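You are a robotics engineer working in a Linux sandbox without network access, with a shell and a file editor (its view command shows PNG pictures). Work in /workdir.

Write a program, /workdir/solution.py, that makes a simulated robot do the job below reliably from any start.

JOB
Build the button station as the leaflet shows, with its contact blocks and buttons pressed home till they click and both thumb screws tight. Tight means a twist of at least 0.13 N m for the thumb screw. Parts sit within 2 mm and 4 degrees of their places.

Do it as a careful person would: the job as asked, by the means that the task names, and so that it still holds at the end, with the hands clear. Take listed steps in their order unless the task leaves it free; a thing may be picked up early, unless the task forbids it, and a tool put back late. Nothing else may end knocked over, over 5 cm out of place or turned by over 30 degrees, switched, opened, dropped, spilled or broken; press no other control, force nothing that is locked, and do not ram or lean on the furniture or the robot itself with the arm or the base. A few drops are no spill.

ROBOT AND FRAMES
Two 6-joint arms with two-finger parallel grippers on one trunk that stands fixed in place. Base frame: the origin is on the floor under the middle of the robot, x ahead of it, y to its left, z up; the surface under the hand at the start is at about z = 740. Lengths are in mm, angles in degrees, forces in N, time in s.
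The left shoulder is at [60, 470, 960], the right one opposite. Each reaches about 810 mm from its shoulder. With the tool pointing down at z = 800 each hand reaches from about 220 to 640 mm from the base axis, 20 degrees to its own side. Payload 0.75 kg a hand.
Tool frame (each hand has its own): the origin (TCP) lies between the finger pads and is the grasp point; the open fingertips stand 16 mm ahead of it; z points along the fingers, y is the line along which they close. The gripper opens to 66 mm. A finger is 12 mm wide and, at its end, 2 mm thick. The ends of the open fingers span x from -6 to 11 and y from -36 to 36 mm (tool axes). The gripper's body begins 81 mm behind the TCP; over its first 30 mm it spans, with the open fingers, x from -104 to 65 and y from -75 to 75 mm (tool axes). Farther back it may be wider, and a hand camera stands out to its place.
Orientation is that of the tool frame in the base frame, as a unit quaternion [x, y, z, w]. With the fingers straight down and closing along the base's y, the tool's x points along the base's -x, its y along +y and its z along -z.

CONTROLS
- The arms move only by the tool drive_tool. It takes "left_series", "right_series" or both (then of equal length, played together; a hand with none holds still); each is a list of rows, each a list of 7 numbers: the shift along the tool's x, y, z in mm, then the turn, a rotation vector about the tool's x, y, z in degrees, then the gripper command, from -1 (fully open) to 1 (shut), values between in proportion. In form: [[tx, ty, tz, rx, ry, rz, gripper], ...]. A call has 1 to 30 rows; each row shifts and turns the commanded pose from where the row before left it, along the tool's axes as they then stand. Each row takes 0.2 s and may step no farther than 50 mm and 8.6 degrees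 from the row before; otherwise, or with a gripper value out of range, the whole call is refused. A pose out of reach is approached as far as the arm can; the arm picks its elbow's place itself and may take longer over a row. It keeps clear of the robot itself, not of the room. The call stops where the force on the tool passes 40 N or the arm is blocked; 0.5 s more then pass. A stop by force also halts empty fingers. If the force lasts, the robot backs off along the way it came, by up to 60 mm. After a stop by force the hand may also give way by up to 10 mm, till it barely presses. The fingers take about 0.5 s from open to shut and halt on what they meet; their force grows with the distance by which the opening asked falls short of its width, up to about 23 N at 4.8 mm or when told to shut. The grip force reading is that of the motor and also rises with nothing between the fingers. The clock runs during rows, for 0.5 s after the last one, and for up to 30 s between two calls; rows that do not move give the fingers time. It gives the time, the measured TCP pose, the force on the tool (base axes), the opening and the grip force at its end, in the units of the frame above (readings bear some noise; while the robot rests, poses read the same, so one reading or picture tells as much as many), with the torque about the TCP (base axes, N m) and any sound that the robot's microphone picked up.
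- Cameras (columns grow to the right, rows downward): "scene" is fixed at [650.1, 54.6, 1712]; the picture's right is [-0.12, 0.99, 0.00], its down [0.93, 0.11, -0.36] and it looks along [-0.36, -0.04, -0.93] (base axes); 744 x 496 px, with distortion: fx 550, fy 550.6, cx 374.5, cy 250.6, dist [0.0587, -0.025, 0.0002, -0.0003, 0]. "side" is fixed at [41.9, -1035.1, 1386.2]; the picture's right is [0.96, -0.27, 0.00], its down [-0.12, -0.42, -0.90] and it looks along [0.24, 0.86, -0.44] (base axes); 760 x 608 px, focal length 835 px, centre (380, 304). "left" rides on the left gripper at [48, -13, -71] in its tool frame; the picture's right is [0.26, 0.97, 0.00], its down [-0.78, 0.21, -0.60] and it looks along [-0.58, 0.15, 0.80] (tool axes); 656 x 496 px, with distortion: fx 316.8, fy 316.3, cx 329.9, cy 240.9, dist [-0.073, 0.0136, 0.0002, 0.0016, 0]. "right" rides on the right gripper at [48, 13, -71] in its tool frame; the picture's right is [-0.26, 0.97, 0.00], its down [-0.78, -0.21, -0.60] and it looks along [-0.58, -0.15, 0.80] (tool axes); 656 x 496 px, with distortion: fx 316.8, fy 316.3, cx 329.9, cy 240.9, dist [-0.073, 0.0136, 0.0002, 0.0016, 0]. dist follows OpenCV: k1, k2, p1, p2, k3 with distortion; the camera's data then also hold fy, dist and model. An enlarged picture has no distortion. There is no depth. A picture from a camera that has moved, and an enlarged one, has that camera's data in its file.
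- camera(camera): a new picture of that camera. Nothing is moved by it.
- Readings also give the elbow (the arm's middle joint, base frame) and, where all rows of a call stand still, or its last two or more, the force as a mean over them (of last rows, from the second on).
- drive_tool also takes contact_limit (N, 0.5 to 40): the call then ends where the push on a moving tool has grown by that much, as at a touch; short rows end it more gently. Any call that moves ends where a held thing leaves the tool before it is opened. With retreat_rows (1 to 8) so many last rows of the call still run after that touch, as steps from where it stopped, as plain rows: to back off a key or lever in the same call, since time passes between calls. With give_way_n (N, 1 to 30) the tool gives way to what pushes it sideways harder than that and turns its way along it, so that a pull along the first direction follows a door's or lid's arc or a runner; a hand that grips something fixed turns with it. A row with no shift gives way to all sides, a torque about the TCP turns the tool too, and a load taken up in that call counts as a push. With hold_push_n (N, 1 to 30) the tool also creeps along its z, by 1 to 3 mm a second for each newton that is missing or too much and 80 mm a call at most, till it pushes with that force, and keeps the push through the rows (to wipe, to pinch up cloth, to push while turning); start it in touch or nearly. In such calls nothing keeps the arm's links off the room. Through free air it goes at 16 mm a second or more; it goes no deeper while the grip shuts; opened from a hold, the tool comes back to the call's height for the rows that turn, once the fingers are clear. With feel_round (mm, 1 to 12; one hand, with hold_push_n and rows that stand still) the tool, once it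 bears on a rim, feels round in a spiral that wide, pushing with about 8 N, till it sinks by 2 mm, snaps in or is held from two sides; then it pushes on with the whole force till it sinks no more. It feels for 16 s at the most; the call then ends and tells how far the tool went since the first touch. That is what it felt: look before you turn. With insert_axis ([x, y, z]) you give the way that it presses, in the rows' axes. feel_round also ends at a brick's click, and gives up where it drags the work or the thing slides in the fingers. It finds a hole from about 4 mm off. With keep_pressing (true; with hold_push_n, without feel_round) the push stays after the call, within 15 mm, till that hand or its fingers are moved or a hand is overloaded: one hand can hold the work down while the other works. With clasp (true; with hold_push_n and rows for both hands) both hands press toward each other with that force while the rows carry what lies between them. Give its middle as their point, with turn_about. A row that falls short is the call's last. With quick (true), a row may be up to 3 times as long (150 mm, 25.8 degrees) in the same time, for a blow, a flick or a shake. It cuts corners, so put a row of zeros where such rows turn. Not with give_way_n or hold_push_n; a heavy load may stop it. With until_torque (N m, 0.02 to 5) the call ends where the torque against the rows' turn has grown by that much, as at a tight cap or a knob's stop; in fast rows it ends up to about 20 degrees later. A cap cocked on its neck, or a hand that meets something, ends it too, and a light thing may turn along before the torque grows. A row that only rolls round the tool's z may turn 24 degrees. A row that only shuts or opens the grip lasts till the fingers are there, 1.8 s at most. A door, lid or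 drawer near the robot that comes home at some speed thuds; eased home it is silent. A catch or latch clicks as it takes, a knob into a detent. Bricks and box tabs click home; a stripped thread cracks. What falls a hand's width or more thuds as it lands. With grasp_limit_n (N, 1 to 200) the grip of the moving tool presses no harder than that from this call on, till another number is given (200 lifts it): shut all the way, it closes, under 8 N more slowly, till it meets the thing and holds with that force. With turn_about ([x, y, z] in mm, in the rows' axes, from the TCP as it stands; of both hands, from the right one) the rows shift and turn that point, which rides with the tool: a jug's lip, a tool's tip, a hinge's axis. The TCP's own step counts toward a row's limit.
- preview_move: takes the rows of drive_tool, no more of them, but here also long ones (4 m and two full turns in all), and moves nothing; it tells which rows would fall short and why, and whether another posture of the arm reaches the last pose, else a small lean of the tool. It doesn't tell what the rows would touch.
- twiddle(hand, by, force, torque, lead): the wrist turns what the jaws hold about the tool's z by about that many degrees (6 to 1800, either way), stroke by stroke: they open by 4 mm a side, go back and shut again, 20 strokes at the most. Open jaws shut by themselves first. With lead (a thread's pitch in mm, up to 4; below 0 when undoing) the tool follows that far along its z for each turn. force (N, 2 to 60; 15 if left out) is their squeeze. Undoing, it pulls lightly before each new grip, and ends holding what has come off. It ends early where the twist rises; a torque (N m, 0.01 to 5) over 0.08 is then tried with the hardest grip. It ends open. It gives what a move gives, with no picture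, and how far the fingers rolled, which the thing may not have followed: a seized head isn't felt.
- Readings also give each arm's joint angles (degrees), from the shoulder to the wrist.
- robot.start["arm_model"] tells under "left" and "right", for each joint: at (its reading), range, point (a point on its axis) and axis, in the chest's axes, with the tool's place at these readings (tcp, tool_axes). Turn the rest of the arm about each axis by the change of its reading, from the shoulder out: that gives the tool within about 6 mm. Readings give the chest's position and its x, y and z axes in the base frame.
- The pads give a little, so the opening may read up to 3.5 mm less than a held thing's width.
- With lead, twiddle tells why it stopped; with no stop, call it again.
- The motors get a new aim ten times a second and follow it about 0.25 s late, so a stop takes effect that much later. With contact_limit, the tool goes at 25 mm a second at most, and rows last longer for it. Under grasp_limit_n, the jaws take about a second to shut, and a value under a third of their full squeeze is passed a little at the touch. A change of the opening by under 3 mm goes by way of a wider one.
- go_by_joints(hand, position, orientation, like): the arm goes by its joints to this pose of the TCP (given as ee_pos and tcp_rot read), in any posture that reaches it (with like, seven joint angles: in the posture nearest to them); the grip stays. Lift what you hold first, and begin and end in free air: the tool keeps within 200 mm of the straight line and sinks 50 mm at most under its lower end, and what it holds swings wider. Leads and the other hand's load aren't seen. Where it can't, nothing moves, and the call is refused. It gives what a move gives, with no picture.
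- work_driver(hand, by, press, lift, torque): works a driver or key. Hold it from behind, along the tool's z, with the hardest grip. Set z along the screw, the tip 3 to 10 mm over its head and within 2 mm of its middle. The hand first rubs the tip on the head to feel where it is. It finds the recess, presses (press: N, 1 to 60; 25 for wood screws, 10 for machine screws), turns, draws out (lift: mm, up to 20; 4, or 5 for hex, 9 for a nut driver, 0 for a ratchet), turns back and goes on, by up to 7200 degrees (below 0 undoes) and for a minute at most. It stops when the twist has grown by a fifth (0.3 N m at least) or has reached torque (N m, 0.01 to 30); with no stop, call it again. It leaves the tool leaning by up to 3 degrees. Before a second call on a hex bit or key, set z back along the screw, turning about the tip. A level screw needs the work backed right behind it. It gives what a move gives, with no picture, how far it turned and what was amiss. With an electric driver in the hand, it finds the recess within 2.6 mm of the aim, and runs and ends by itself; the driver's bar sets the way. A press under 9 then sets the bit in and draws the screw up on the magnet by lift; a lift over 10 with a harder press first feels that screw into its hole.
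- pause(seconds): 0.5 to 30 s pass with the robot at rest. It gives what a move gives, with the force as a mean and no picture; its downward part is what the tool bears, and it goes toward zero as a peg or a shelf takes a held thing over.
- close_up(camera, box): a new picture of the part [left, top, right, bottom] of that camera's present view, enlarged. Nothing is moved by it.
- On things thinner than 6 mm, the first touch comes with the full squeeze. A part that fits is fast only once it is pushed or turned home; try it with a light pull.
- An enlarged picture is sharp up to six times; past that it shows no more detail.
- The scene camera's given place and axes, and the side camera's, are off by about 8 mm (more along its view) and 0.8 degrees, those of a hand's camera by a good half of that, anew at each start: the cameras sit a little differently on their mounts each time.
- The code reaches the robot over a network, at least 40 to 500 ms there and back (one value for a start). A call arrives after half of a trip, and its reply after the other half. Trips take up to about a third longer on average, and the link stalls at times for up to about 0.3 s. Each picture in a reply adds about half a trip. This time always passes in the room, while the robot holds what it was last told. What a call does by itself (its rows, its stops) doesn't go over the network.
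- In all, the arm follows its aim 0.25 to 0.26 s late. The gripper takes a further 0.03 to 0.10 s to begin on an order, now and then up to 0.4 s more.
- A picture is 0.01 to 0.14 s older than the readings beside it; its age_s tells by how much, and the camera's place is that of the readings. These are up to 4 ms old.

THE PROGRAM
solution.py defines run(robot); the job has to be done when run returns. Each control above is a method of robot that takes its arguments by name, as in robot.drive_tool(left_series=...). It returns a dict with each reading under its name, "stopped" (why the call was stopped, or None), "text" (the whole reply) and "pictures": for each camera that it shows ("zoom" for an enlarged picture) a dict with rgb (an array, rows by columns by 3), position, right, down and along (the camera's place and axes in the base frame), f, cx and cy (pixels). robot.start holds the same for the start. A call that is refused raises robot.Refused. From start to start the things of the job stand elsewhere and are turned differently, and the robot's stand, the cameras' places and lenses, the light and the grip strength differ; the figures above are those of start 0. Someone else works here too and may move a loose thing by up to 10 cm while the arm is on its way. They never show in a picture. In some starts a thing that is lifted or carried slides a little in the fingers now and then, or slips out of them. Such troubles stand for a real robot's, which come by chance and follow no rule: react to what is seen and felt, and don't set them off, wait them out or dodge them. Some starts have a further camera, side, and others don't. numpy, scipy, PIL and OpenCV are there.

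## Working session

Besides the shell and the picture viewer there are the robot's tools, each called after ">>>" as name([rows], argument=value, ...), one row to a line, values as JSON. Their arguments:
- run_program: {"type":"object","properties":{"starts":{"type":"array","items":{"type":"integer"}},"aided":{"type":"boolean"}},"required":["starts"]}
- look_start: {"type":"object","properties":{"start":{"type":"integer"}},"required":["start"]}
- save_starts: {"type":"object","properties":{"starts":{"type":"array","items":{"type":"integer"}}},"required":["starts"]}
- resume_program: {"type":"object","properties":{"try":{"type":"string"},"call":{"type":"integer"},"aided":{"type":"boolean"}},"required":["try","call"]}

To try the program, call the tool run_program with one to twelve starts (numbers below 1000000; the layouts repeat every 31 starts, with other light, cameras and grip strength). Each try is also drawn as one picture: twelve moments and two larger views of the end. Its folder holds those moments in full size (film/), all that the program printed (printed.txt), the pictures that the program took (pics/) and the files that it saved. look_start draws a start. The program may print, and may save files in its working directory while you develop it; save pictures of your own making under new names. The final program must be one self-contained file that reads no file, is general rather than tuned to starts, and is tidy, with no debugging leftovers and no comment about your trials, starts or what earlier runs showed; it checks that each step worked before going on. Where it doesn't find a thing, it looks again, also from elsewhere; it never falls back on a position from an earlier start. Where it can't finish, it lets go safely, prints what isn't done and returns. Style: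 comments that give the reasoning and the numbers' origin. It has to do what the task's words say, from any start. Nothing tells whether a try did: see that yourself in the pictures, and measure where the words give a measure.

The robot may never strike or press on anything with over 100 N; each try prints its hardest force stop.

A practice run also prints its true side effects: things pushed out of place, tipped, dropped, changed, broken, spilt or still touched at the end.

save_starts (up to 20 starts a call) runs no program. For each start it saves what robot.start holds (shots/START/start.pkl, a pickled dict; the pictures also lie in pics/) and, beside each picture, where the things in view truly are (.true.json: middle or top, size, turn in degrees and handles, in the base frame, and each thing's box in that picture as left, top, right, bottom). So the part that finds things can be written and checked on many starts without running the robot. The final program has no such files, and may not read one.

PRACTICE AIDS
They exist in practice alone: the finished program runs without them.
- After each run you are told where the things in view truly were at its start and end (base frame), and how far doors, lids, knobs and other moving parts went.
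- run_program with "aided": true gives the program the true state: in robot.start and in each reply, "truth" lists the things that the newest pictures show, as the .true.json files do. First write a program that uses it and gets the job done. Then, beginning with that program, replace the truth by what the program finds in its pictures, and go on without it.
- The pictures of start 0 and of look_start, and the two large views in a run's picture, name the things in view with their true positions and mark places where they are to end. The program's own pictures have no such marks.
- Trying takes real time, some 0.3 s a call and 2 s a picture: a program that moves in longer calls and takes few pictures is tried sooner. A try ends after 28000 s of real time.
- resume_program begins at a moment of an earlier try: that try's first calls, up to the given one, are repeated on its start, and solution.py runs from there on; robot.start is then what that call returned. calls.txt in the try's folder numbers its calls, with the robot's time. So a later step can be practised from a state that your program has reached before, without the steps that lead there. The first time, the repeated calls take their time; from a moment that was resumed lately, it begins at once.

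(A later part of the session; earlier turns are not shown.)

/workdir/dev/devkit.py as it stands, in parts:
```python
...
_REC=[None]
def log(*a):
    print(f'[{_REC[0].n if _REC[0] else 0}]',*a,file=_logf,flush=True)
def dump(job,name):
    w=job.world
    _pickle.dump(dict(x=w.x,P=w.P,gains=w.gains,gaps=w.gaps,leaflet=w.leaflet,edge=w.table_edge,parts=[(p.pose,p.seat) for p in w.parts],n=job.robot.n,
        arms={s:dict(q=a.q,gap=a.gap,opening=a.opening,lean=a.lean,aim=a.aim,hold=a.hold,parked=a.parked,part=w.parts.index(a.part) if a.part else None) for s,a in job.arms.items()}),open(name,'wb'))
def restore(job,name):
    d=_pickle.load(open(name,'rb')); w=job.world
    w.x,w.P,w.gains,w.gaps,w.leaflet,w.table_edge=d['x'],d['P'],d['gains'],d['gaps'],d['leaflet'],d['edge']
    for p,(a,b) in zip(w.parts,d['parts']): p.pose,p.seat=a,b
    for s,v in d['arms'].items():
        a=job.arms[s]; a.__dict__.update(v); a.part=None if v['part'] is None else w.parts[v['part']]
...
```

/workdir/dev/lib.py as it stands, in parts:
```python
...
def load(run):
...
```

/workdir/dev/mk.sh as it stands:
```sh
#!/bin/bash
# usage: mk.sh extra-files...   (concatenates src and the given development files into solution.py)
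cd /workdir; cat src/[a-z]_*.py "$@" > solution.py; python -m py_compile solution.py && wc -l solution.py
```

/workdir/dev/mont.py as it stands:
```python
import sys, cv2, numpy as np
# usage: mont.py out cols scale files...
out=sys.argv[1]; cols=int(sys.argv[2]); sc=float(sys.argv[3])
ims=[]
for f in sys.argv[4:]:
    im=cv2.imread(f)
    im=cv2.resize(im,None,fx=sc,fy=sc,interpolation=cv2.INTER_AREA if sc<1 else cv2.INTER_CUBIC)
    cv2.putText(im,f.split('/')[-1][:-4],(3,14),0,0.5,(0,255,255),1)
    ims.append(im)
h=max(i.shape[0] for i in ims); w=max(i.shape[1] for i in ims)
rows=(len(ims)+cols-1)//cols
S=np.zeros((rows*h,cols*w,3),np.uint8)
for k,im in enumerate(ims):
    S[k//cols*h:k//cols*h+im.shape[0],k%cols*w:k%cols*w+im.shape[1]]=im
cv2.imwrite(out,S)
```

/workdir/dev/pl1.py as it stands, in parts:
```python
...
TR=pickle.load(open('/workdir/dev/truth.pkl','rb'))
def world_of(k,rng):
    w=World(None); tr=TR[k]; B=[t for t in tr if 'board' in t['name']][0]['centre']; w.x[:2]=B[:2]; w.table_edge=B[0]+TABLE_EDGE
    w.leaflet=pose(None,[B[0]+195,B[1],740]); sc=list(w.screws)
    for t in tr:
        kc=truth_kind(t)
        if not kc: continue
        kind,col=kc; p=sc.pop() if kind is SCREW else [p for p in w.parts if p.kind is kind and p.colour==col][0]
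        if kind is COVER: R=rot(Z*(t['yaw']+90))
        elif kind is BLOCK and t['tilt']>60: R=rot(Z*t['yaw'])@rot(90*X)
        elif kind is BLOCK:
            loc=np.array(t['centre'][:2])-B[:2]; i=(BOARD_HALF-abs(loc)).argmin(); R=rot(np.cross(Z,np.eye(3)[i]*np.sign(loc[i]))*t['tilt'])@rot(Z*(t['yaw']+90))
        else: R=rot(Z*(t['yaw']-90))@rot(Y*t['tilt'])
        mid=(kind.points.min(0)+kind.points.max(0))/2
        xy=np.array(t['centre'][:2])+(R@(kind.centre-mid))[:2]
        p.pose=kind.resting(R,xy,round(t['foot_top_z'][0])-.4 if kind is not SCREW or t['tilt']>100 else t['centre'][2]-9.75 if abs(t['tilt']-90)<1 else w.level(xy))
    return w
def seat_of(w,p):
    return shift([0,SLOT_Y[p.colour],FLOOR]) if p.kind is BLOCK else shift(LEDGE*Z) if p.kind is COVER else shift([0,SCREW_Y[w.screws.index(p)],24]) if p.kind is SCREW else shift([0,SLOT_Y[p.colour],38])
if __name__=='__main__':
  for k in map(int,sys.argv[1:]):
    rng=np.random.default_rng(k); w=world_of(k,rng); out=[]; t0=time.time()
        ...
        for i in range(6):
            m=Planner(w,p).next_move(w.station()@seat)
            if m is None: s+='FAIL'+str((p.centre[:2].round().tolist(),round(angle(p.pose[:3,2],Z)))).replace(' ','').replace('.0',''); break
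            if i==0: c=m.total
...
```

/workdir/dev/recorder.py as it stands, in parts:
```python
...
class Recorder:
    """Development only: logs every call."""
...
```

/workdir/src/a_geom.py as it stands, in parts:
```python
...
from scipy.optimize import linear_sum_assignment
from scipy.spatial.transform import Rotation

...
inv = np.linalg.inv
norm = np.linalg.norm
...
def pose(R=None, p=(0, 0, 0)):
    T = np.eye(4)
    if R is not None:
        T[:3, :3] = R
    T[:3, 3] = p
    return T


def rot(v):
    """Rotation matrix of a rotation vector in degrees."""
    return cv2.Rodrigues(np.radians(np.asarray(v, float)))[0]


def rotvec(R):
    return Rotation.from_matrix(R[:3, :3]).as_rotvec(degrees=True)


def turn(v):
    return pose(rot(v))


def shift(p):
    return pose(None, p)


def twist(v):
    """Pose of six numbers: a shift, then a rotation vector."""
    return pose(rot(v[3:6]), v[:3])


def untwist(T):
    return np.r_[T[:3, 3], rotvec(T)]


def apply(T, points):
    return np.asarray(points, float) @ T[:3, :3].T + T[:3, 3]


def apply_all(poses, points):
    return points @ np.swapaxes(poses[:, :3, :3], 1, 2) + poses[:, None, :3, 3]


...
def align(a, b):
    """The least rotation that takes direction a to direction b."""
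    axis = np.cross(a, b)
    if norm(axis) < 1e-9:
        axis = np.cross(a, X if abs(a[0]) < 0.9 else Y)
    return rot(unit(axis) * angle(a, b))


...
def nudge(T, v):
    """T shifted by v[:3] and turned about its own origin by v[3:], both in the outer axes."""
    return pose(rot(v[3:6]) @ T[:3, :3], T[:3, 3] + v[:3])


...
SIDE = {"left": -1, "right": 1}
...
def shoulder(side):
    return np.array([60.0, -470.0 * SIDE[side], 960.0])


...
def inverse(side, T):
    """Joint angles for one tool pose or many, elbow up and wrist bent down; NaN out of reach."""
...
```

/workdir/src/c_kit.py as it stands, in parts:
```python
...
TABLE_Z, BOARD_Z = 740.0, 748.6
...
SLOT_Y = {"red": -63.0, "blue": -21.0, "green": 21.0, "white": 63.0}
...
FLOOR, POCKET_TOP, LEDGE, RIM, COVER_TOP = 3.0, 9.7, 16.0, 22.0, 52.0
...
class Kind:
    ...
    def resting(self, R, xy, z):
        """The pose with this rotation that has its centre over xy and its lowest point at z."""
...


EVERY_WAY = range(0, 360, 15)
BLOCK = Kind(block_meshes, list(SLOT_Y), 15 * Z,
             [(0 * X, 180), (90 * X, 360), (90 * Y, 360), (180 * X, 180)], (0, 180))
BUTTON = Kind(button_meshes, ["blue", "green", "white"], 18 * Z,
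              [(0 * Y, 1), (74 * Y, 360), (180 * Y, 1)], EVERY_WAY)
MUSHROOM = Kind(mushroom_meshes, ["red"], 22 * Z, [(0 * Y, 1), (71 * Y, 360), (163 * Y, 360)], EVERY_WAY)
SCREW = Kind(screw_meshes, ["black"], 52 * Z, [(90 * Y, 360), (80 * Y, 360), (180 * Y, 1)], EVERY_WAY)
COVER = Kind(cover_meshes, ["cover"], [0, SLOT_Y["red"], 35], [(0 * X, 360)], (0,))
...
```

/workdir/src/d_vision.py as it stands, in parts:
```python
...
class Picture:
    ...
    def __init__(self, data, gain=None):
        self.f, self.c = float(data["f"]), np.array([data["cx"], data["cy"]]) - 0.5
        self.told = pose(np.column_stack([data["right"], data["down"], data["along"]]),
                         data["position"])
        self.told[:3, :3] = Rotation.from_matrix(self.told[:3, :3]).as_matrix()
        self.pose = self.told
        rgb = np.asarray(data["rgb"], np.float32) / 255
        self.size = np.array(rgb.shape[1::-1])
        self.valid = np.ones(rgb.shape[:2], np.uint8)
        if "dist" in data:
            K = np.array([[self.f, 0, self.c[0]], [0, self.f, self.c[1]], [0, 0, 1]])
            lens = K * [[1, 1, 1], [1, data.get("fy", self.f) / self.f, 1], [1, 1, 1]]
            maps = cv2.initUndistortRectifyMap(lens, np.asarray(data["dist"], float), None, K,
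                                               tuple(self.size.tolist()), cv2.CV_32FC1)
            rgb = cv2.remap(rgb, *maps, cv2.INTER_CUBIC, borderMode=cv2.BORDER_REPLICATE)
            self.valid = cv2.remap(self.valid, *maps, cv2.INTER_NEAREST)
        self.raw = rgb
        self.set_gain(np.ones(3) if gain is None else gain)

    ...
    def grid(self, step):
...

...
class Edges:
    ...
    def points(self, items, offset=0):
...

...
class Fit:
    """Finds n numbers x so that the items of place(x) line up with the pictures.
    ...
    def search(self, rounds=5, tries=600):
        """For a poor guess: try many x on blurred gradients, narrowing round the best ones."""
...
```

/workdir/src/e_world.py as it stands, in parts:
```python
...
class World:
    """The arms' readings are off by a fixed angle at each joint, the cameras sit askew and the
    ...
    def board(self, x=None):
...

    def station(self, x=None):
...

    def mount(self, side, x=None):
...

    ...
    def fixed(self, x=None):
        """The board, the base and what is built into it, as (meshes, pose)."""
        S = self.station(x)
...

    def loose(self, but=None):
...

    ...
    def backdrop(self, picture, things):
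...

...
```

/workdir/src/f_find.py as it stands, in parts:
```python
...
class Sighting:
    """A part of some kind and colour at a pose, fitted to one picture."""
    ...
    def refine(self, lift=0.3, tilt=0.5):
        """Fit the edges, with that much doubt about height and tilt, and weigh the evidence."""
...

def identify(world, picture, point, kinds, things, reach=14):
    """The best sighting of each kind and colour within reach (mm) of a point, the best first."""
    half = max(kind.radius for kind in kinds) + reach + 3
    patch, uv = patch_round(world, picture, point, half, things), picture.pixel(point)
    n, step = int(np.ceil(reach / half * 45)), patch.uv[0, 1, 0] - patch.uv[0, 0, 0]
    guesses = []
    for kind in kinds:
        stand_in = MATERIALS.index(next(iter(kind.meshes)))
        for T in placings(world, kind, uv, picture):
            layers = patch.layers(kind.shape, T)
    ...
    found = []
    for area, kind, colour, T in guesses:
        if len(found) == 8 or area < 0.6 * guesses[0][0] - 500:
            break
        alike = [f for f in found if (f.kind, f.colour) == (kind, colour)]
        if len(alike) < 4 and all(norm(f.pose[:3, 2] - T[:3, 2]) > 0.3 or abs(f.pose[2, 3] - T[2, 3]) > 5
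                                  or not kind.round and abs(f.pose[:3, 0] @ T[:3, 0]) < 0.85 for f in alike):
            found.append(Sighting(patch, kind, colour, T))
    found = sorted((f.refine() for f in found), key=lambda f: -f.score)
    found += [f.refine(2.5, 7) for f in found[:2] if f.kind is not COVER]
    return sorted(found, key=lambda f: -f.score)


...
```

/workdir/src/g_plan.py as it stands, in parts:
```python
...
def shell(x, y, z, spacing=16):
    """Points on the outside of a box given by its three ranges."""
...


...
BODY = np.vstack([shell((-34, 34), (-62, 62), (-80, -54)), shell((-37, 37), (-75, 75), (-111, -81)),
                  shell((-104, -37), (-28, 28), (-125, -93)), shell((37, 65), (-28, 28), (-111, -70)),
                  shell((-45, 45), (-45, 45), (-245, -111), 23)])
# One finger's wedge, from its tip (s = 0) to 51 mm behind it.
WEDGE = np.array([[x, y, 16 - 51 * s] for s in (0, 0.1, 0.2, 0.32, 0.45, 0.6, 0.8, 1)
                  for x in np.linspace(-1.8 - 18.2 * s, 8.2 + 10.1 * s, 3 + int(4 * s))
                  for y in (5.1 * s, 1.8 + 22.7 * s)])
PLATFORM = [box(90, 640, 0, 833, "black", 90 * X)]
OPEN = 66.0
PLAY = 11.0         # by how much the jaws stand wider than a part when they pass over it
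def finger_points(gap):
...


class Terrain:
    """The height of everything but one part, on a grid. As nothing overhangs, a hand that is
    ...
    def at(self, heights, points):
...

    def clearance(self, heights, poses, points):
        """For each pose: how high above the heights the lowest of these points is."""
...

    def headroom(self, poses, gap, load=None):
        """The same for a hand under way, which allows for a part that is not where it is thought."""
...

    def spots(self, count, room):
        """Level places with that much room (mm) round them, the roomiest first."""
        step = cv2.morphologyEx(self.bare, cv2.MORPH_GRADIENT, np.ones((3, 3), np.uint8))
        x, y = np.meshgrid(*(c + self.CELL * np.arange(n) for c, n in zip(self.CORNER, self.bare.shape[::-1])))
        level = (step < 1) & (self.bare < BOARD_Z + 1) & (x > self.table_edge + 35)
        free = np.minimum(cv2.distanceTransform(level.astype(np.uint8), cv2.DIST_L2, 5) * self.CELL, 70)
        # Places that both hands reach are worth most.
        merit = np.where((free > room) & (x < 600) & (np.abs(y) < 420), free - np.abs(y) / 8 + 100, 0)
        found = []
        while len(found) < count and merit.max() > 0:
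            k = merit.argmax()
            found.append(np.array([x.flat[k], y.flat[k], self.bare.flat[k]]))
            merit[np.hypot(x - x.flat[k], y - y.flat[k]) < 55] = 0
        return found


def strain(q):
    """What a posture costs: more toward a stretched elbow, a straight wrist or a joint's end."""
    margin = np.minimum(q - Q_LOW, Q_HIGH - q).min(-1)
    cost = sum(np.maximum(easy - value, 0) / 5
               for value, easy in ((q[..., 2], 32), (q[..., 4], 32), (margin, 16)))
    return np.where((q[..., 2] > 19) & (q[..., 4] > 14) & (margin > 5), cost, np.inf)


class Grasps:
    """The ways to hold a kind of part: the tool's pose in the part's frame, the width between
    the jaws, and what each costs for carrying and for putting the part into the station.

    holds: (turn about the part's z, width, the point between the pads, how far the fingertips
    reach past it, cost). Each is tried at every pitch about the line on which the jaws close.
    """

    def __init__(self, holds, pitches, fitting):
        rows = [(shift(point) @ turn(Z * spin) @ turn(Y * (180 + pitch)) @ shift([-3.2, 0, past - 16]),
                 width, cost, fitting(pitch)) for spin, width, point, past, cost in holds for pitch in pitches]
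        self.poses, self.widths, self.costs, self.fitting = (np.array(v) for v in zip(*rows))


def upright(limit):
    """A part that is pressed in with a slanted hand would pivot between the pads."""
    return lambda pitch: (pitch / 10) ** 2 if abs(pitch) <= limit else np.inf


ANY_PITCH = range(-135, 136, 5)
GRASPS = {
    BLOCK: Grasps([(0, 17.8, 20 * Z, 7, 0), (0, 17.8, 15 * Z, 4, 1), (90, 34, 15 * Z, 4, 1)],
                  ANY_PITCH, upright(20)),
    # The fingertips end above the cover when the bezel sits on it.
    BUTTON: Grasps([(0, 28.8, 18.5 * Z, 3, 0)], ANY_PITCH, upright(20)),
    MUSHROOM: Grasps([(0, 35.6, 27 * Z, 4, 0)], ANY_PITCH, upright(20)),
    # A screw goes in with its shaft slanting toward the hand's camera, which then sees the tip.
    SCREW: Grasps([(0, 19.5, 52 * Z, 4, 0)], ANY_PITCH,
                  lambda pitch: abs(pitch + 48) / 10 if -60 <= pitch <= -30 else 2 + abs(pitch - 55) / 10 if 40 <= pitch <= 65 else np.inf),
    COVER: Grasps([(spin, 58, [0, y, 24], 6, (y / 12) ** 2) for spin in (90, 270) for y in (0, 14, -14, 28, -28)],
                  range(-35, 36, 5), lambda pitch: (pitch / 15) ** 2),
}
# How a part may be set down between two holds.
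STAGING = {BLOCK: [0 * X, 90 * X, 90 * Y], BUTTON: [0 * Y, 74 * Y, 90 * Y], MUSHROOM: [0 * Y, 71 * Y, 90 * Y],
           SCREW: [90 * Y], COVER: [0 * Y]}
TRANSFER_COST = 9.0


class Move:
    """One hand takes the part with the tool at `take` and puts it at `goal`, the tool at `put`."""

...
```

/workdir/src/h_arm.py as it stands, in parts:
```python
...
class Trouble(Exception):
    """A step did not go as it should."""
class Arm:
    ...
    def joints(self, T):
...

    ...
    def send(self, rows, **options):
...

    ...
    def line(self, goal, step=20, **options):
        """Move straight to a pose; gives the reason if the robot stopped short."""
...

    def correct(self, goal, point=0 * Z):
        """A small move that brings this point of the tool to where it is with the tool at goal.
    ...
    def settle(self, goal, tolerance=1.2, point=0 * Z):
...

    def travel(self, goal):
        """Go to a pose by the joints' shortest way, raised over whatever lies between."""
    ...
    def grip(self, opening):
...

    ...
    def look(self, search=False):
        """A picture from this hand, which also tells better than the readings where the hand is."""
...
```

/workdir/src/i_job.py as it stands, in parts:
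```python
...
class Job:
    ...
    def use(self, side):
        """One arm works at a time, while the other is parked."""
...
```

```bash
cd /workdir; export OMP_NUM_THREADS=1; python - <<'E'
s=open('src/d_vision.py').read()
s=s.replace("        self.raw = rgb\n","        self.raw = np.maximum(rgb, 0)\n")
open('src/d_vision.py','w').write(s)
s=open('src/g_plan.py').read()
i=s.index('    def spots(self'); j=s.index('def strain(q)')
s=s[:i]+'''    def spots(self):
        """Level places, and the room (mm) round each; roomy ones that both hands reach come first."""
        step = cv2.morphologyEx(self.bare, cv2.MORPH_GRADIENT, np.ones((3, 3), np.uint8))
        x, y = np.meshgrid(*(c + self.CELL * np.arange(n) for c, n in zip(self.CORNER, self.bare.shape[::-1])))
        level = (step < 1) & (self.bare < BOARD_Z + 1) & (x > self.table_edge + 12)
        room = np.minimum(cv2.distanceTransform(level.astype(np.uint8), cv2.DIST_L2, 5) * self.CELL, 50)
        far = np.hypot(x - shoulder("left")[0], np.abs(y) + shoulder("left")[1])
        merit = np.where((room > 19) & (x < 620) & (np.abs(y) < 480), room - far / 8 + 200, 0)
        found = []
        while merit.max() > 0 and len(found) < 64:
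            k = merit.argmax()
            found.append((np.array([x.flat[k], y.flat[k], self.bare.flat[k]]), room.flat[k]))
            merit[np.hypot(x - x.flat[k], y - y.flat[k]) < 42] = 0
        return found


'''+s[j:]
s=s.replace("((q[..., 2], 32), (q[..., 4], 32), (margin, 16))","((q[..., 2], 32), (q[..., 4], 26), (margin, 16))").replace("(q[..., 4] > 14)","(q[..., 4] > 9)")
i=s.index('class Grasps:')
s=s[:i]+'''class Grasps:
    """The ways to hold a kind of part: the tool's pose in the part's frame, the width between
    the jaws, and what each costs for carrying and for putting the part into the station.

    holds: (the turn that brings the jaws' line from the part's y to where it is, width, the point
    between the pads, how far the fingertips reach past it, cost). Each is tried at every pitch
    about that line.
    """

    def __init__(self, holds, pitches, fitting):
        rows = [(shift(point) @ turn(way) @ turn(Y * (180 + pitch)) @ shift([-3.2, 0, past - 16]), width,
                 cost, np.inf if way[0] else fitting(pitch))
                for way, width, point, past, cost in holds for pitch in pitches]
        self.poses, self.widths, self.costs, self.fitting = (np.array(v) for v in zip(*rows))


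def upright(pitch):
    """A part that is pressed in with a slanted hand would pivot between the pads."""
    return (pitch / 10) ** 2 if abs(pitch) <= 20 else np.inf


def slanted(pitch):
    """A screw goes in best with its shaft slanting toward the hand's camera, which sees the tip."""
    if not 30 <= abs(pitch) <= 65:
        return np.inf
    return abs(pitch + 48) / 8 if pitch < 0 else 2 + abs(pitch - 55) / 10


ANY_PITCH = range(-180, 180, 5)
GRASPS = {
    BLOCK: Grasps([(0 * Z, 17.8, 20 * Z, 7, 0), (0 * Z, 17.8, 15 * Z, 4, 1), (90 * Z, 34, 15 * Z, 4, 1),
                   (90 * X, 30.6, 15.3 * Z, 4, 4)], ANY_PITCH, upright),
    # The fingertips end above the cover when the bezel sits on it.
    BUTTON: Grasps([(0 * Z, 28.8, 18.5 * Z, 3, 0)], ANY_PITCH, upright),
    MUSHROOM: Grasps([(0 * Z, 35.6, 27 * Z, 4, 0)], ANY_PITCH, upright),
    SCREW: Grasps([(0 * Z, 19.5, 52 * Z, 4, 0), (0 * Z, 19.5, 52 * Z, 1.5, 2)], ANY_PITCH, slanted),
    COVER: Grasps([(spin * Z, 58, [0, y, 24], 6, (y / 12) ** 2) for spin in (90, 270) for y in (0, 14, -14, 28, -28)],
                  range(-35, 36, 5), lambda pitch: (pitch / 15) ** 2),
}
# How a part may be set down between two holds.
STAGING = {BLOCK: [0 * X, 90 * X, 90 * Y], BUTTON: [0 * Y, 74 * Y, 90 * Y], MUSHROOM: [0 * Y, 71 * Y, 90 * Y],
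           SCREW: [90 * Y], COVER: [0 * Y]}
TRANSFER_COST = 9.0


class Move:
    """One hand takes the part with the tool at `take` and puts it at `goal`, the tool at `put`."""

    def __init__(self, side, width, take, put, goal, final):
        self.side, self.width, self.take, self.put, self.goal, self.final = side, width, take, put, goal, final


class Planner:
    """Finds the cheapest chain of moves that brings a part to its seat, and gives the first.

    held: (side, tool pose in the part's frame, width) if a hand has the part already.
    """

    def __init__(self, world, part, seat, held=None):
        self.world, self.part, self.kind, self.seat, self.held = world, part, part.kind, seat, held
        self.terrain = Terrain(world, part)
        known = GRASPS[self.kind]
        self.grasps, self.widths, self.costs, self.fitting = known.poses, known.widths, known.costs, known.fitting
        if held:
            unlike = np.abs(self.kind.spins[:, None] @ self.grasps - held[1])[..., :3, :].sum(-2) @ [9, 9, 9, 0.2]
            like = unlike.min(0).argmin()
            self.grasps, self.widths = np.concatenate([self.grasps, [held[1]]]), np.r_[self.widths, held[2]]
            self.costs, self.fitting = np.r_[self.costs, 0], np.r_[self.fitting, self.fitting[like]]

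    def cost(self, side, tools, widths):
        """What each of these tool poses costs; infinite where the arm or the room forbids it."""
        offsets, terrain = self.world.x[World.JOINTS[side]], self.terrain
        cost = strain(inverse(side, tools) - offsets)
        cost += 1.5 * (np.degrees(np.arccos(np.clip(-tools[:, 2, 2], -1, 1))) / 45) ** 2
        possible = np.flatnonzero(np.isfinite(cost))
        for k in np.array_split(possible, len(possible) // 2000 + 1):
            cost[k] += np.where((inverse(side, shift(45 * Z) @ tools[k])[:, 4] > 3)
                                & (terrain.clearance(terrain.coarse, tools[k], CORNERS) > 4), 0, np.inf)
            k = k[np.isfinite(cost[k])]
            jaws = np.concatenate([finger_points(widths[k])[:, TIPS],
                                   finger_points(np.minimum(widths[k] + PLAY, OPEN))], 1)
            jaws = apply_all(tools[k], jaws)
            tight, roomy = ((jaws[..., 2] - terrain.at(h, jaws)).min(1) for h in (terrain.fine, terrain.wide))
            cost[k] += np.where(tight > 0.9, 2.5 * (roomy < 0), np.inf)
            k = k[np.isfinite(cost[k])]
            room = terrain.clearance(terrain.coarse, tools[k], BODY)
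            cost[k] += np.where(room > 4, np.maximum(20 - room, 0) / 6, np.inf)
        return cost

    def table(self, poses):
        """The least cost for each pose of the part, hand and grasp, and the spin that has it."""
        spun = poses[:, None] @ self.kind.spins
        # Only tools that point downward, with fairly level jaws, come into question.
        up = np.einsum("psi,gij->psgj", spun[:, :, 2, :3], self.grasps[:, :3, 1:3])
        slant = np.abs(up[..., 0])
        p, s, g = np.nonzero((up[..., 1] < (-0.4 if len(poses) == 1 else -0.6)) & (slant < (0.55 if len(poses) < 30 else 0.14)))
        costs = np.full((len(poses), 2, len(self.grasps), len(self.kind.spins)), np.inf, np.float32)
        for hand, side in enumerate(SIDE):
            costs[p, hand, g, s] = self.cost(side, spun[p, s] @ self.grasps[g], self.widths[g]) + 8 * slant[p, s, g]
        return costs.min(3), costs.argmin(3)

    def stages(self, spots):
        """Poses in which the part could lie there clear of everything, and what each costs."""
        kind, terrain = self.kind, self.terrain
        turns = [rot(Z * yaw) @ rot(rest) for rest in STAGING[kind]
                 for yaw in range(0, 1 if kind.round and not rest.any() else 360, 20)]
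        low, high = kind.points.min(0), kind.points.max(0)
        poses = np.array([kind.resting(R, spot[:2] + (R @ (kind.centre - (low + high) / 2))[:2], spot[2])
                          for spot, _ in spots for R in turns])
        under = apply_all(poses, shell(*zip(low, high), 8))
        level = np.ptp(np.c_[terrain.at(terrain.fine, under), terrain.at(terrain.bare, under)], axis=1) < 1
        level &= under[..., 0].min(1) > terrain.table_edge + 15
        # A round part on its side may roll a little.
        rolls = kind.round & (np.abs(poses[:, 2, 2]) < 0.7)
        costs = np.repeat([(50 - room) / 15 for _, room in spots], len(turns)) * (1 + rolls)
        return poses[level], costs[level]

    def start(self, shun):
        """What it costs to take the part with each hand and grasp, and where the tool then is."""
        if self.held:
            costs = np.full((2, len(self.grasps)), np.inf)
            costs[list(SIDE).index(self.held[0]), -1] = 0
            return costs, None
        # At the edge of its reach a hand may have to take a part askew; the jaws then turn it.
        skews = [0 * Z] + [yaw * Z + roll for yaw in (0, 11, -11, 22, -22)
                           for roll in [0 * X] + [12 * v for v in (X, -X, Y, -Y)] * (self.kind is BLOCK)][1:]
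        centre = self.part.pose @ shift(self.kind.centre)
        poses = np.array([nudge(centre, np.r_[0, 0, 0, v]) @ shift(-self.kind.centre)
                          for v in skews[:1 if self.kind is COVER else None]])
        costs, spin = self.table(poses)
        costs[1:] += (TRANSFER_COST + norm(skews, axis=1)[1:len(poses)] / 3)[:, None, None]
        tools = poses[:, None, None] @ self.kind.spins[spin] @ self.grasps
        for move in shun:
            hand = list(SIDE).index(move.side)
            costs[:, hand] += 4 * (np.abs(tools[:, hand] - move.take)[..., :3, :3].max((2, 3)) < 0.3)
        return costs.min(0), np.take_along_axis(tools, costs.argmin(0)[None, ..., None, None], 0)[0]

    def next_move(self, shun=()):
        """shun: moves that have failed; the like of them cost more. Gives None if there is no way."""
        first, takes = self.start(shun)
        poses, extra = self.seat[None], np.zeros(1)
        table, spin = self.table(poses)
        table += self.fitting
        if not (np.isfinite(first).any() and np.isfinite(table).any()):
            return None
        spots, moves = None, 1
        while True:
            # value[i]: the cost of getting from pose i to the seat, which is pose 0.
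            value = np.r_[0, np.full(len(poses) - 1, np.inf)]
            for _ in range(4):
                onward = (table + value[:, None, None]).min(0) + self.costs
                value[1:] = TRANSFER_COST + extra[1:] + (table[1:] + onward).min((1, 2))
            total = first + table + value[:, None, None] + self.costs
            # More places to set it down are tried as long as the best way is a dear one.
            if total.min() < TRANSFER_COST * moves or spots == []:
                break
            spots = self.terrain.spots() if spots is None else spots
            (stages, dear), spots, moves = self.stages(spots[:8]), spots[8:], moves + 1
            more = (stages, dear, *self.table(stages))
            poses, extra, table, spin = (np.concatenate(v) for v in zip((poses, extra, table, spin), more))
        if not np.isfinite(total.min()):
            return None
        k, hand, g = np.unravel_index(total.argmin(), total.shape)
        goal = poses[k] @ self.kind.spins[spin[k, hand, g]]
        move = Move(list(SIDE)[hand], self.widths[g], None if self.held else takes[hand, g],
                    goal @ self.grasps[g], goal, k == 0)
        move.total = total.min()
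        return move
'''
s=s.replace("# One finger's wedge","CORNERS = BODY[ConvexHull(BODY).vertices]\n# One finger's wedge").replace("PLATFORM = [","TIPS = np.tile(WEDGE[:, 2] > 8, 2)\nPLATFORM = [")
open('src/g_plan.py','w').write(s)
s=open('src/a_geom.py').read()
s=s.replace("from scipy.spatial.tr","from scipy.spatial import ConvexHull\nfrom scipy.spatial.tr")
open('src/a_geom.py','w').write(s)
s=open('dev/pl1.py').read()
s=s.replace("w.leaflet=pose(None,[B[0]+195,B[1],740])","w.leaflet=w.board()@LF[k if k!=28 else 0]").replace("def world_of","LF=pickle.load(open('/workdir/dev/leaflets.pkl','rb'))\ndef world_of")
s=s.replace("m=Planner(w,p).next_move(w.station()@seat)","pl=Planner(w,p,w.station()@seat); m=pl.next_move()")
s=s.replace("s+='FAIL'+str((","s+='FAIL'+str((int(np.isfinite(pl.start(())[0]).sum()),int(np.isfinite(pl.table(pl.seat[None])[0]+pl.fitting).sum()),")
open('dev/pl1.py','w').write(s)
E
(python dev/pl1.py $(seq 0 15) > /tmp/d1.txt 2>&1 & python dev/pl1.py $(seq 16 30) > /tmp/d2.txt 2>&1; wait); cat /tmp/d1.txt /tmp/d2.txt
```

```text
0 [405. -30.] Lr10 l2 l0 l0 r3 FAIL(0,64,[601,34],90) Rr15 r0 r0 r0 r0 11
1 [505.  20.] r0 l3 l1 l0 r15 Rr17 l12 r0 RRr26 Rl11 Rl10 18
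2 [505.  70.] l2 l0 LLl26 l0 l13 Rr21 FAIL(0,47,[625,259],90) r2 Rl11 Rl10 Rl10 31
3 [455. -30.] Lr10 Lr31 r0 l0 r6 r7 Ll15 r0 r0 r0 r1 27
4 [455. -80.] Lr11 FAIL(0,18,[589,-48],0) Lr10 l2 r2 r5 l3 r0 r0 r0 r0 17
5 [455.  20.] LLr35 LLl24 l0 l0 Ll11 l25 l7 r0 r1 RRl22 Rl11 55
6 [455.  20.] RRr23 l1 l2 Ll14 l7 Rr19 l3 r0 r0 l2 Rl10 34
7 [455. -30.] Lr10 l5 l1 l0 l5 r4 FAIL(0,64,[613,83],92) Rr19 r0 r0 r1 15
8 [455.  20.] l4 l1 l0 l0 l7 r7 Ll15 r0 r0 r1 Rl10 8
9 [ 455. -130.] Lr16 Lr11 Lr10 Lr11 r1 r3 l5 r0 r0 RLr28 r0 38
10 [455. 120.] l0 l0 l3 l0 l1 l13 l12 r2 Rl12 l2 l0 11
11 [455. -80.] Lr10 FAIL(0,18,[629,76],90) Lr11 l2 r2 r3 Ll21 r8 r0 r0 r0 20
12 [455.  20.] l4 l1 LLl27 l0 r5 r9 Rr37 Rr15 r0 LLl26 Rl10 41
13 [505.  70.] l2 l0 LLl23 FAIL(0,18,[667,72],90) l4 FAIL(0,64,[398,80],90) l10 r2 Rl10 l0 Rl11 29
14 [455.  20.] l4 l1 l0 l0 Ll13 r4 l3 r0 RRr25 r1 Rl11 12
15 [405.  70.] l0 l0 l0 l0 l0 Lr24 l3 r0 FAIL(0,10,[607,4],180) Rl12 Rl11 12
16 [455. -30.] Lr10 l5 l1 l0 r6 r3 l3 r0 r0 RRl24 r1 17
17 [455.  20.] l4 l1 l0 LLl27 l7 r4 FAIL(0,64,[607,-130],94) r0 RRr24 r1 Rl10 28
18 [ 455. -130.] Lr10 r5 Lr12 Lr10 r0 r4 Ll18 r0 r1 r0 r0 24
19 [455.  70.] l0 l0 l0 l0 l3 r9 l5 r0 r2 Rl16 Rl16 9
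20 [505.  20.] Lr11 Ll18 l1 l1 Ll16 r9 l3 r0 r1 RRl26 Rl10 30
21 [455.  70.] l0 l0 l0 l0 l3 r27 l3 r0 r2 Rl16 Rl16 11
22 [455.  70.] LLr23 l0 l0 l0 l3 Ll17 l7 r0 r2 Rl16 Rl16 30
23 [455. 120.] LRl29 l4 l2 l0 l2 Rr32 l3 r2 l1 Rl11 Rl11 37
24 [ 455. -130.] Lr31 Lr11 Lr11 RLr34 r1 r5 r9 r0 r0 r0 r0 61
25 [455. -80.] Lr10 LRr24 Lr10 l2 r1 Rr19 l3 r0 r0 r0 RLl26 45
26 [ 455. -180.] Lr18 r0 Lr9 Lr9 r0 r11 Rl13 FAIL(0,9,[655,-219],163) r0 r0 RLr25 39
27 [455. 120.] Ll14 l0 l0 l2 l1 Rr15 l11 r2 RRl25 l0 Rl12 25
28 [455.  20.] l4 l2 l0 l0 l7 r3 l3 Rr14 r0 r1 l1 5
29 [455.  20.] l4 l2 l0 l1 l11 r5 Rr19 r0 l1 r1 RRl26 14
30 [455. 120.] l3 l0 l2 l0 l0 Rr14 l6 r2 l0 Ll14 Rl11 12
```

```bash
cd /workdir; export OMP_NUM_THREADS=1; cat > dev/pl2.py <<'E'
exec(open('/workdir/dev/pl1.py').read().split("if __name__=='__main__':\n  for k")[0])
cases=[(0,601,34),(2,625,259),(4,589,-48),(7,613,83),(11,629,76),(13,667,72),(13,398,80),(15,607,4),(17,607,-130),(26,655,-219)]
ims=[]
for k,x,y in cases:
    w=world_of(k,None); p=min(w.parts,key=lambda p:norm(p.centre[:2]-[x,y]))
    for o in w.parts[:w.parts.index(p)]: o.pose=None; o.seat=seat_of(w,o)
    a=np.isfinite(Planner(w,p,w.station()).start(())[0]).sum(); L=w.leaflet
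    T=Terrain(w,p); im=cv2.applyColorMap(np.clip((T.bare-735)*4,0,255).astype(np.uint8),cv2.COLORMAP_JET)
    for q in apply(p.pose,p.kind.points): im[int((q[1]+800)/2),int(q[0]/2)]=255
    ims.append(cv2.resize(im[int(y/2)+400-70:int(y/2)+470,x//2-70:x//2+70],None,fx=2.5,fy=2.5,interpolation=0))
    res=[]
    for d in (5,10,20,40,400):
        w.leaflet=L@shift(d*X); res.append(int(np.isfinite(Planner(w,p,w.station()).start(())[0]).sum()))
    print(k,p.name,apply(inv(L),p.centre).round(),a,res,[round(norm((p.centre-shoulder(s))[:2])) for s in SIDE])
grid(ims,5)
E
python dev/pl2.py
```

```text
0 first thumb screw [-7. 36. 10.] 0 [0, 0, 3, 4, 4] [695, 739]
2 second thumb screw [-125.  215.   19.] 0 [0, 0, 0, 0, 0] [603, 922]
4 blue contact block [-76. -48.  24.] 0 [0, 0, 0, 0, 0] [740, 677]
7 second thumb screw [-57.  47.  10.] 0 [0, 0, 0, 0, 0] [675, 782]
11 blue contact block [-45. 131.   8.] 0 [0, 0, 0, 0, 0] [692, 789]
13 white contact block [-63. -37.   8.] 0 [0, 0, 0, 0, 0] [726, 814]
13 first thumb screw [-331.  -57.   19.] 0 [0, 0, 0, 0, 0] [517, 645]
15 blue button [-15. -55.  11.] 0 [1, 1, 1, 1, 1] [719, 724]
17 second thumb screw [-77. -72.  10.] 0 [0, 0, 0, 0, 0] [811, 644]
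26 red button [ -13. -127.   12.] 0 [0, 0, 0, 0, 0] [910, 646]
```

View /workdir/view/a.png

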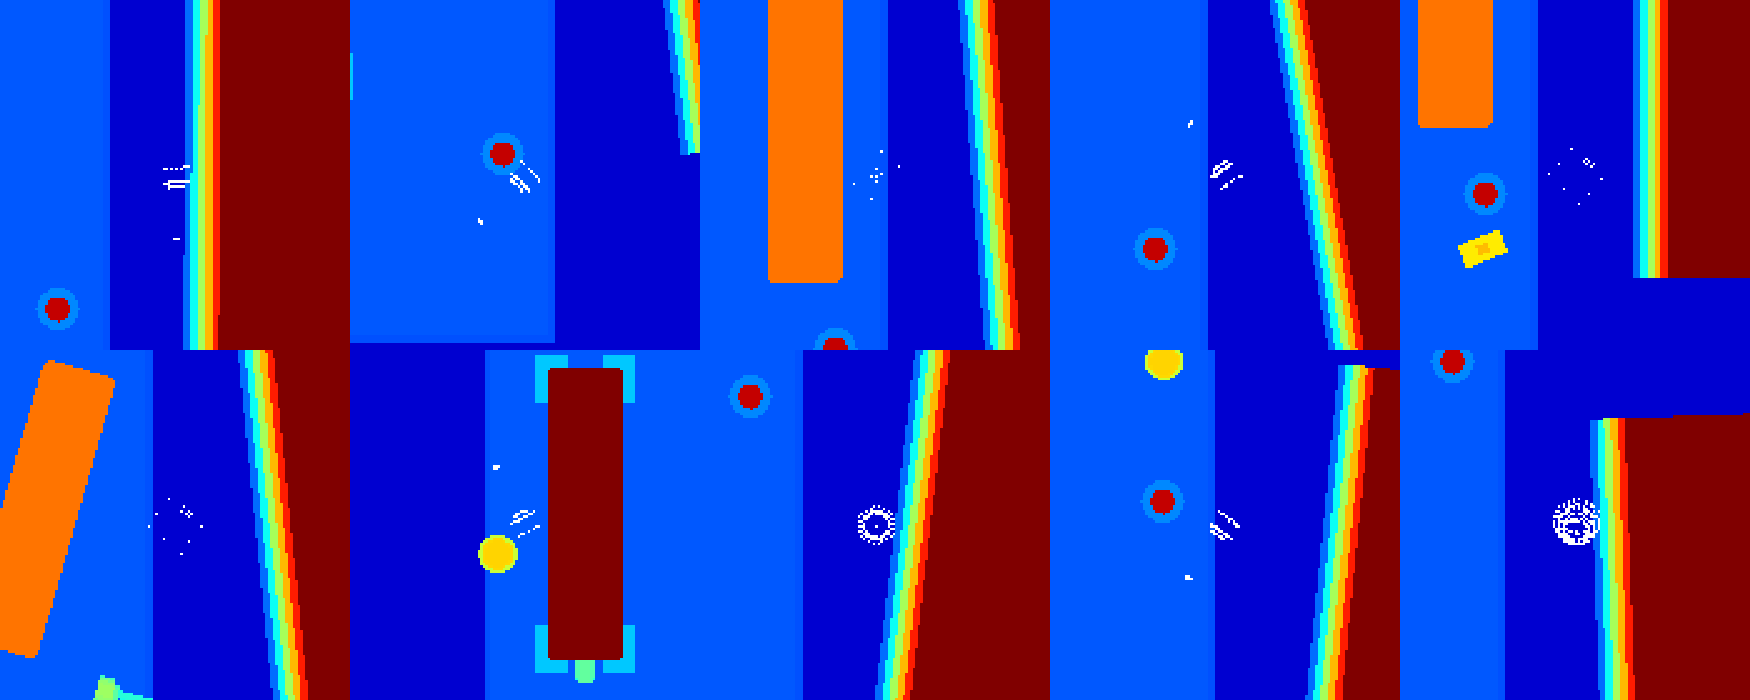

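```bash
cd /workdir; export OMP_NUM_THREADS=1; cat >> src/i_job.py <<'E'

    # -- Taking a part ---------------------------------------------------------------------------

    def spot(self, part, picture):
        """Find the part in a close picture, near where it is thought to lie."""
        world, kind = self.world, part.kind
        things = world.fixed() + world.loose(but=part)
        found = identify(world, picture, part.centre, [kind], things, 14, (part.colour, part.pose))
        mine = next((f for f in found if f.colour == part.colour), None)
        return mine if mine and mine.plain and mine.support > 0.33 and mine.score > found[0].score - 15 else None

    def take(self, part, move):
        """Look at the part from close by and grip it. False if it did not lie as was thought."""
        world, arm, kind = self.world, self.use(move.side), part.kind
        arm.opening = OPEN
        arm.travel(arm.overlook(move.take))
        seen = self.spot(part, arm.look())
        if not seen:
            part.pose = None
            return False
        before, part.pose = part.pose, kind.likest(seen.pose, part.pose)
        take = part.pose @ inv(before) @ move.take
        change = untwist(inv(move.take) @ take)
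        if norm(change[:3]) > 15 or norm(change[3:]) > 12:
            return False
        arm.opening = min(move.width + PLAY, OPEN)
        if arm.line(shift(42 * Z) @ take, 25) or arm.line(shift(6 * Z) @ take):
            raise Trouble(f"the hand met something on its way to the {part.name}")
        arm.correct(take)
        arm.settle(take)
        tool = arm.tool
        arm.grip(0)
        if not move.width - 5 < arm.gap < move.width + 4:
            raise Trouble(f"the jaws did not close on the {part.name}")
        arm.part, arm.hold, part.pose = part, inv(part.pose) @ tool, None
        return True

    def inspect(self, arm):
        """A picture that tells both where the hand is and how the part sits in it."""
        world, part = self.world, arm.part
        picture = arm.look()
        C, tool = inv(picture.pose), inv(world.mount(arm.side)) @ shift([3, 0, 11])
        behind = world.backdrop(picture, world.fixed() + world.loose())
        # Between the pads it can shift and pivot, but hardly move sideways.
        doubt = np.array([2.5, 0.5, 2.5, 2, 6, 2])

        def place(x):
            return [[(part.meshes, tool @ twist(x * doubt) @ shift([-3, 0, -11]) @ inv(arm.hold))] + behind]

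        fit = Fit([picture], place, 6, spacing=5).refine((10, 6, 4, 3))
        if fit.support < 0.55:
            fit = max(fit, Fit([picture], place, 6, spacing=5).search().refine((10, 6, 4, 3)), key=lambda f: f.support)
        self.last = fit
        if fit.support < 0.25:
            raise Trouble(f"the {part.name} does not show between the fingers")
        arm.hold = inv(world.mount(arm.side) @ place(fit.x)[0][0][1])
        # The picture's own word on the hand's pose is better than what the joints give.
        return picture.pose @ inv(world.mount(arm.side))

    def aim(self, arm, goal, point, tolerance):
        """Bring the held part to a pose, by pictures; `point` of it matters most."""
        kind = arm.part.kind
        for _ in range(5):
            tool = self.inspect(arm)
            now = tool @ inv(arm.hold)
            wanted = kind.likest(goal(), now)
            off = apply(wanted, point) - apply(now, point)
            self.log_aim(off, rotvec(wanted @ inv(now)))
            if norm(off[:2]) < tolerance and abs(off[2]) < 2 and norm(rotvec(wanted @ inv(now))) < 1.2:
                break
            arm.correct(wanted @ inv(now) @ arm.tool, apply(inv(arm.hold), point))
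        return now
E
python - <<'E'
s=open('/workdir/src/f_find.py').read()
s=s.replace('''def identify(world, picture, point, kinds, things, reach=14):
    """The best sighting of each kind and colour within reach (mm) of a point, the best first."""''','''def identify(world, picture, point, kinds, things, reach=14, expected=None):
    """Sightings of these kinds within reach (mm) of a point, the best first.

    expected: a colour and a pose that are worth trying in any case.
    """''')
s=s.replace('''    found = sorted((f.refine() for f in found), key=lambda f: -f.score)
''','''    if expected:
        found.append(Sighting(patch, kinds[0], *expected))
    found = sorted((f.refine() for f in found), key=lambda f: -f.score)
''')
open('/workdir/src/f_find.py','w').write(s)
s=open('/workdir/src/c_kit.py').read()
s=s.replace('''

EVERY_WAY =''','''
    def likest(self, T, other):
        """Of the poses that look the same as T, the one turned least from another."""
        if self.round:
            return pose(align(other[:3, 2], T[:3, 2]) @ other[:3, :3], T[:3, 3])
        return max(T @ self.spins, key=lambda S: S[:3, 0] @ other[:3, 0])


EVERY_WAY =''')
open('/workdir/src/c_kit.py','w').write(s)
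s=open('/workdir/src/h_arm.py').read()
s+='''
    def overlook(self, take):
        """A pose above and behind a grasp, from which the camera sees what is to be gripped."""
        for up, back in ((48, 22), (45, 0)):
            T = shift(up * Z) @ take @ shift(-back * Z)
            if self.joints(T)[2] > 15 and Terrain(self.world).headroom(T[None], OPEN)[0] > 3:
                break
        return T
'''
open('/workdir/src/h_arm.py','w').write(s)
E
cat >> dev/devkit.py <<'E'
def tail(r):
    keys=('clock','left_','right_','left joints','right joints','chest')
    return ' / '.join(l for l in r['text'].split('\n') if not l.startswith(keys))
def state(arm,r):
    s=arm.side
    return f"tool {arm.tool[:3,3].round(1)} F {r.get(s+'_force')} gap {r[s+'_finger_gap']} gf {r[s+'_grip_force']} t {r['clock']} stop {r['stopped']} :: {tail(r)}"
Job.log_aim=lambda self,off,r: log('aim',off.round(1),r.round(1),f'sup {self.last.support:.2f} n {self.last.count}',self.last.x.round(1))
E
cat > dev/x2.py <<'E'

def run(robot):
    robot=_REC[0]=Recorder(robot); job=Job(robot); w=job.world
    restore(job,'/workdir/runs/010_start0/world.pkl')
    for part in w.blocks[1:]:
        seat=shift([0,SLOT_Y[part.colour],FLOOR])
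        m=Planner(w,part,w.station()@seat).next_move(); log(part.name,m.side,m.final,m.total)
        ok=job.take(part,m); arm=job.arms[m.side]; log('took',ok,arm.gap,arm.hold.round(1)[:3,3])
        arm.travel(shift(24*Z)@m.goal@arm.hold)
        job.aim(arm,lambda: w.station()@seat@shift(22*Z),0*Z,1.5)
        arm.line(shift(-12*Z)@arm.tool)
        job.aim(arm,lambda: w.station()@seat@shift(9.5*Z),0*Z,0.6)
        down=(-arm.tool[2,:3]).tolist()
        r=arm.send([np.zeros(6)]*3,hold_push_n=15,feel_round=3,insert_axis=down); log(state(arm,r))
        tool=job.inspect(arm); log('part',untwist(inv(w.station()@seat)@BLOCK.likest(tool@inv(arm.hold),w.station())).round(1))
        r=robot.preview_move(**{arm.side+'_series':[[0,0,0,0,0,0,1]]}); log(r['text'][:600])
        r=arm.grip(26); log(state(arm,r)); arm.part=None; part.seat=seat; arm.aim=None
        t=arm.tool; arm.line(shift(50*Z)@t); log('up',(arm.tool[:3,3]-t[:3,3]).round(1))
        arm.look(); dump(job,f'after_{part.colour}.pkl')
E
dev/mk.sh dev/recorder.py dev/devkit.py dev/x2.py; tail -3 runs/010_start0/calls.txt | cut -c1-200
```

```text
1652 solution.py
28 135.1 s close_up
29 156.0 s close_up
30 161.5 s close_up
```

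>>> resume_program(try="010_start0", call=30, aided=true)

```text
start 0: the program crashed; ended at 184 s after 14 calls; force stops 0; side effects: bs block blue is still touched; picture: runs/011_start0/film.png
truly, at the start (base frame, mm): station cover middle [480.0, -30.0, 767.0], turned -90.0 degrees; white contact block middle [292.0, 372.0, 755.0], turned 10.0 degrees; green contact block middle [289.0, 313.0, 755.0], turned -179.0 degrees; blue contact block middle [447.0, 268.0, 764.0], turned 100.0 degrees; red contact block middle [511.0, 204.0, 764.0], turned 135.0 degrees; white button middle [465.0, -303.0, 763.0], turned 114.0 degrees; green button middle [306.0, -263.0, 763.0], turned 178.0 degrees; blue button middle [517.0, -255.0, 763.0], turned -60.0 degrees; red button middle [403.0, -257.0, 767.0], turned 111.0 degrees; thumb screw middle [415.0, -48.0, 759.0], turned 90.0 degrees; thumb screw middle [601.0, 57.0, 750.0], turned -1.0 degrees; station base middle [345.0, -21.0, 760.0], turned -90.0 degrees; station kit board middle [405.0, -30.0, 767.0], turned -90.0 degrees
truly, at the end (base frame, mm): station cover middle [480.0, -30.0, 767.0], turned -90.0 degrees; white contact block middle [292.0, 372.0, 755.0], turned 10.0 degrees; green contact block middle [289.0, 313.0, 755.0], turned -179.0 degrees; blue contact block middle [347.0, -51.0, 790.0], turned -90.0 degrees; red contact block middle [511.0, 204.0, 764.0], turned 135.0 degrees; white button middle [465.0, -303.0, 763.0], turned 114.0 degrees; green button middle [306.0, -263.0, 763.0], turned 178.0 degrees; blue button middle [517.0, -255.0, 763.0], turned -60.0 degrees; red button middle [403.0, -257.0, 767.0], turned 111.0 degrees; thumb screw middle [415.0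, -48.0, 759.0], turned 90.0 degrees; thumb screw middle [601.0, 57.0, 750.0], turned -1.0 degrees; station base middle [345.0, -21.0, 760.0], turned -90.0 degrees; station kit board middle [405.0, -30.0, 767.0], turned -90.0 degrees; button station leaflet middle [708.0, -2.0, 873.0], turned -90.0 degrees
Traceback (most recent call last):
  File "solution.py", line 1643, in run
    job.aim(arm,lambda: w.station()@seat@shift(22*Z),0*Z,1.5)
    ~~~~~~~^^^^^^^^^^^^^^^^^^^^^^^^^^^^^^^^^^^^^^^^^^^^^^^^^^
  File "solution.py", line 1575, in aim
    tool = self.inspect(arm)
  File "solution.py", line 1566, in inspect
    raise Trouble(f"the {part.name} does not show between the fingers")
<run_path>.Trouble: the blue contact block does not show between the fingers
```

```bash
cd /workdir; cat runs/011_start0/log.txt | cut -c1-200; ls runs/011_start0/pics | tail -12; python dev/mont.py view/a.png 3 0.9 $(ls runs/011_start0/pics/*left.png | tail -3)
```

```text
[0] blue contact block left True 2.0679619312286377
[2] learn left  True sup 0.50 n 184 chi 12.0 moved [-0.7  0.  -0.2  0.  -0.1 -0.2] board [406.7 -35.3  -0.7  -0.2   0.1   0. ] 0.2s
[9] took True 17.0 [ 3.9  0.1 27.7]
[12] learn left  True sup 0.44 n 552 chi 18.5 moved [-0.1 -1.4  0.3  0.1 -0.   0. ] board [406.7 -35.1  -0.7  -0.1   0.1   0. ] 0.3s
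[12] aim [-2.1 -0.9  1.3] [0.3 0.4 0. ] sup 0.25 n 122 [ 0.1  0.3  0.7 -0.1  0.1  0.1]
[14] learn left  True sup 0.42 n 575 chi 9.3 moved [-0.  -0.8  0.4  0.1 -0.   0. ] board [406.7 -35.1  -0.8  -0.1   0.1   0. ] 0.3s
044_zoom.json
044_zoom.png
047_left.json
047_left.png
058_left.json
058_left.png
061_left.json
061_left.png
```

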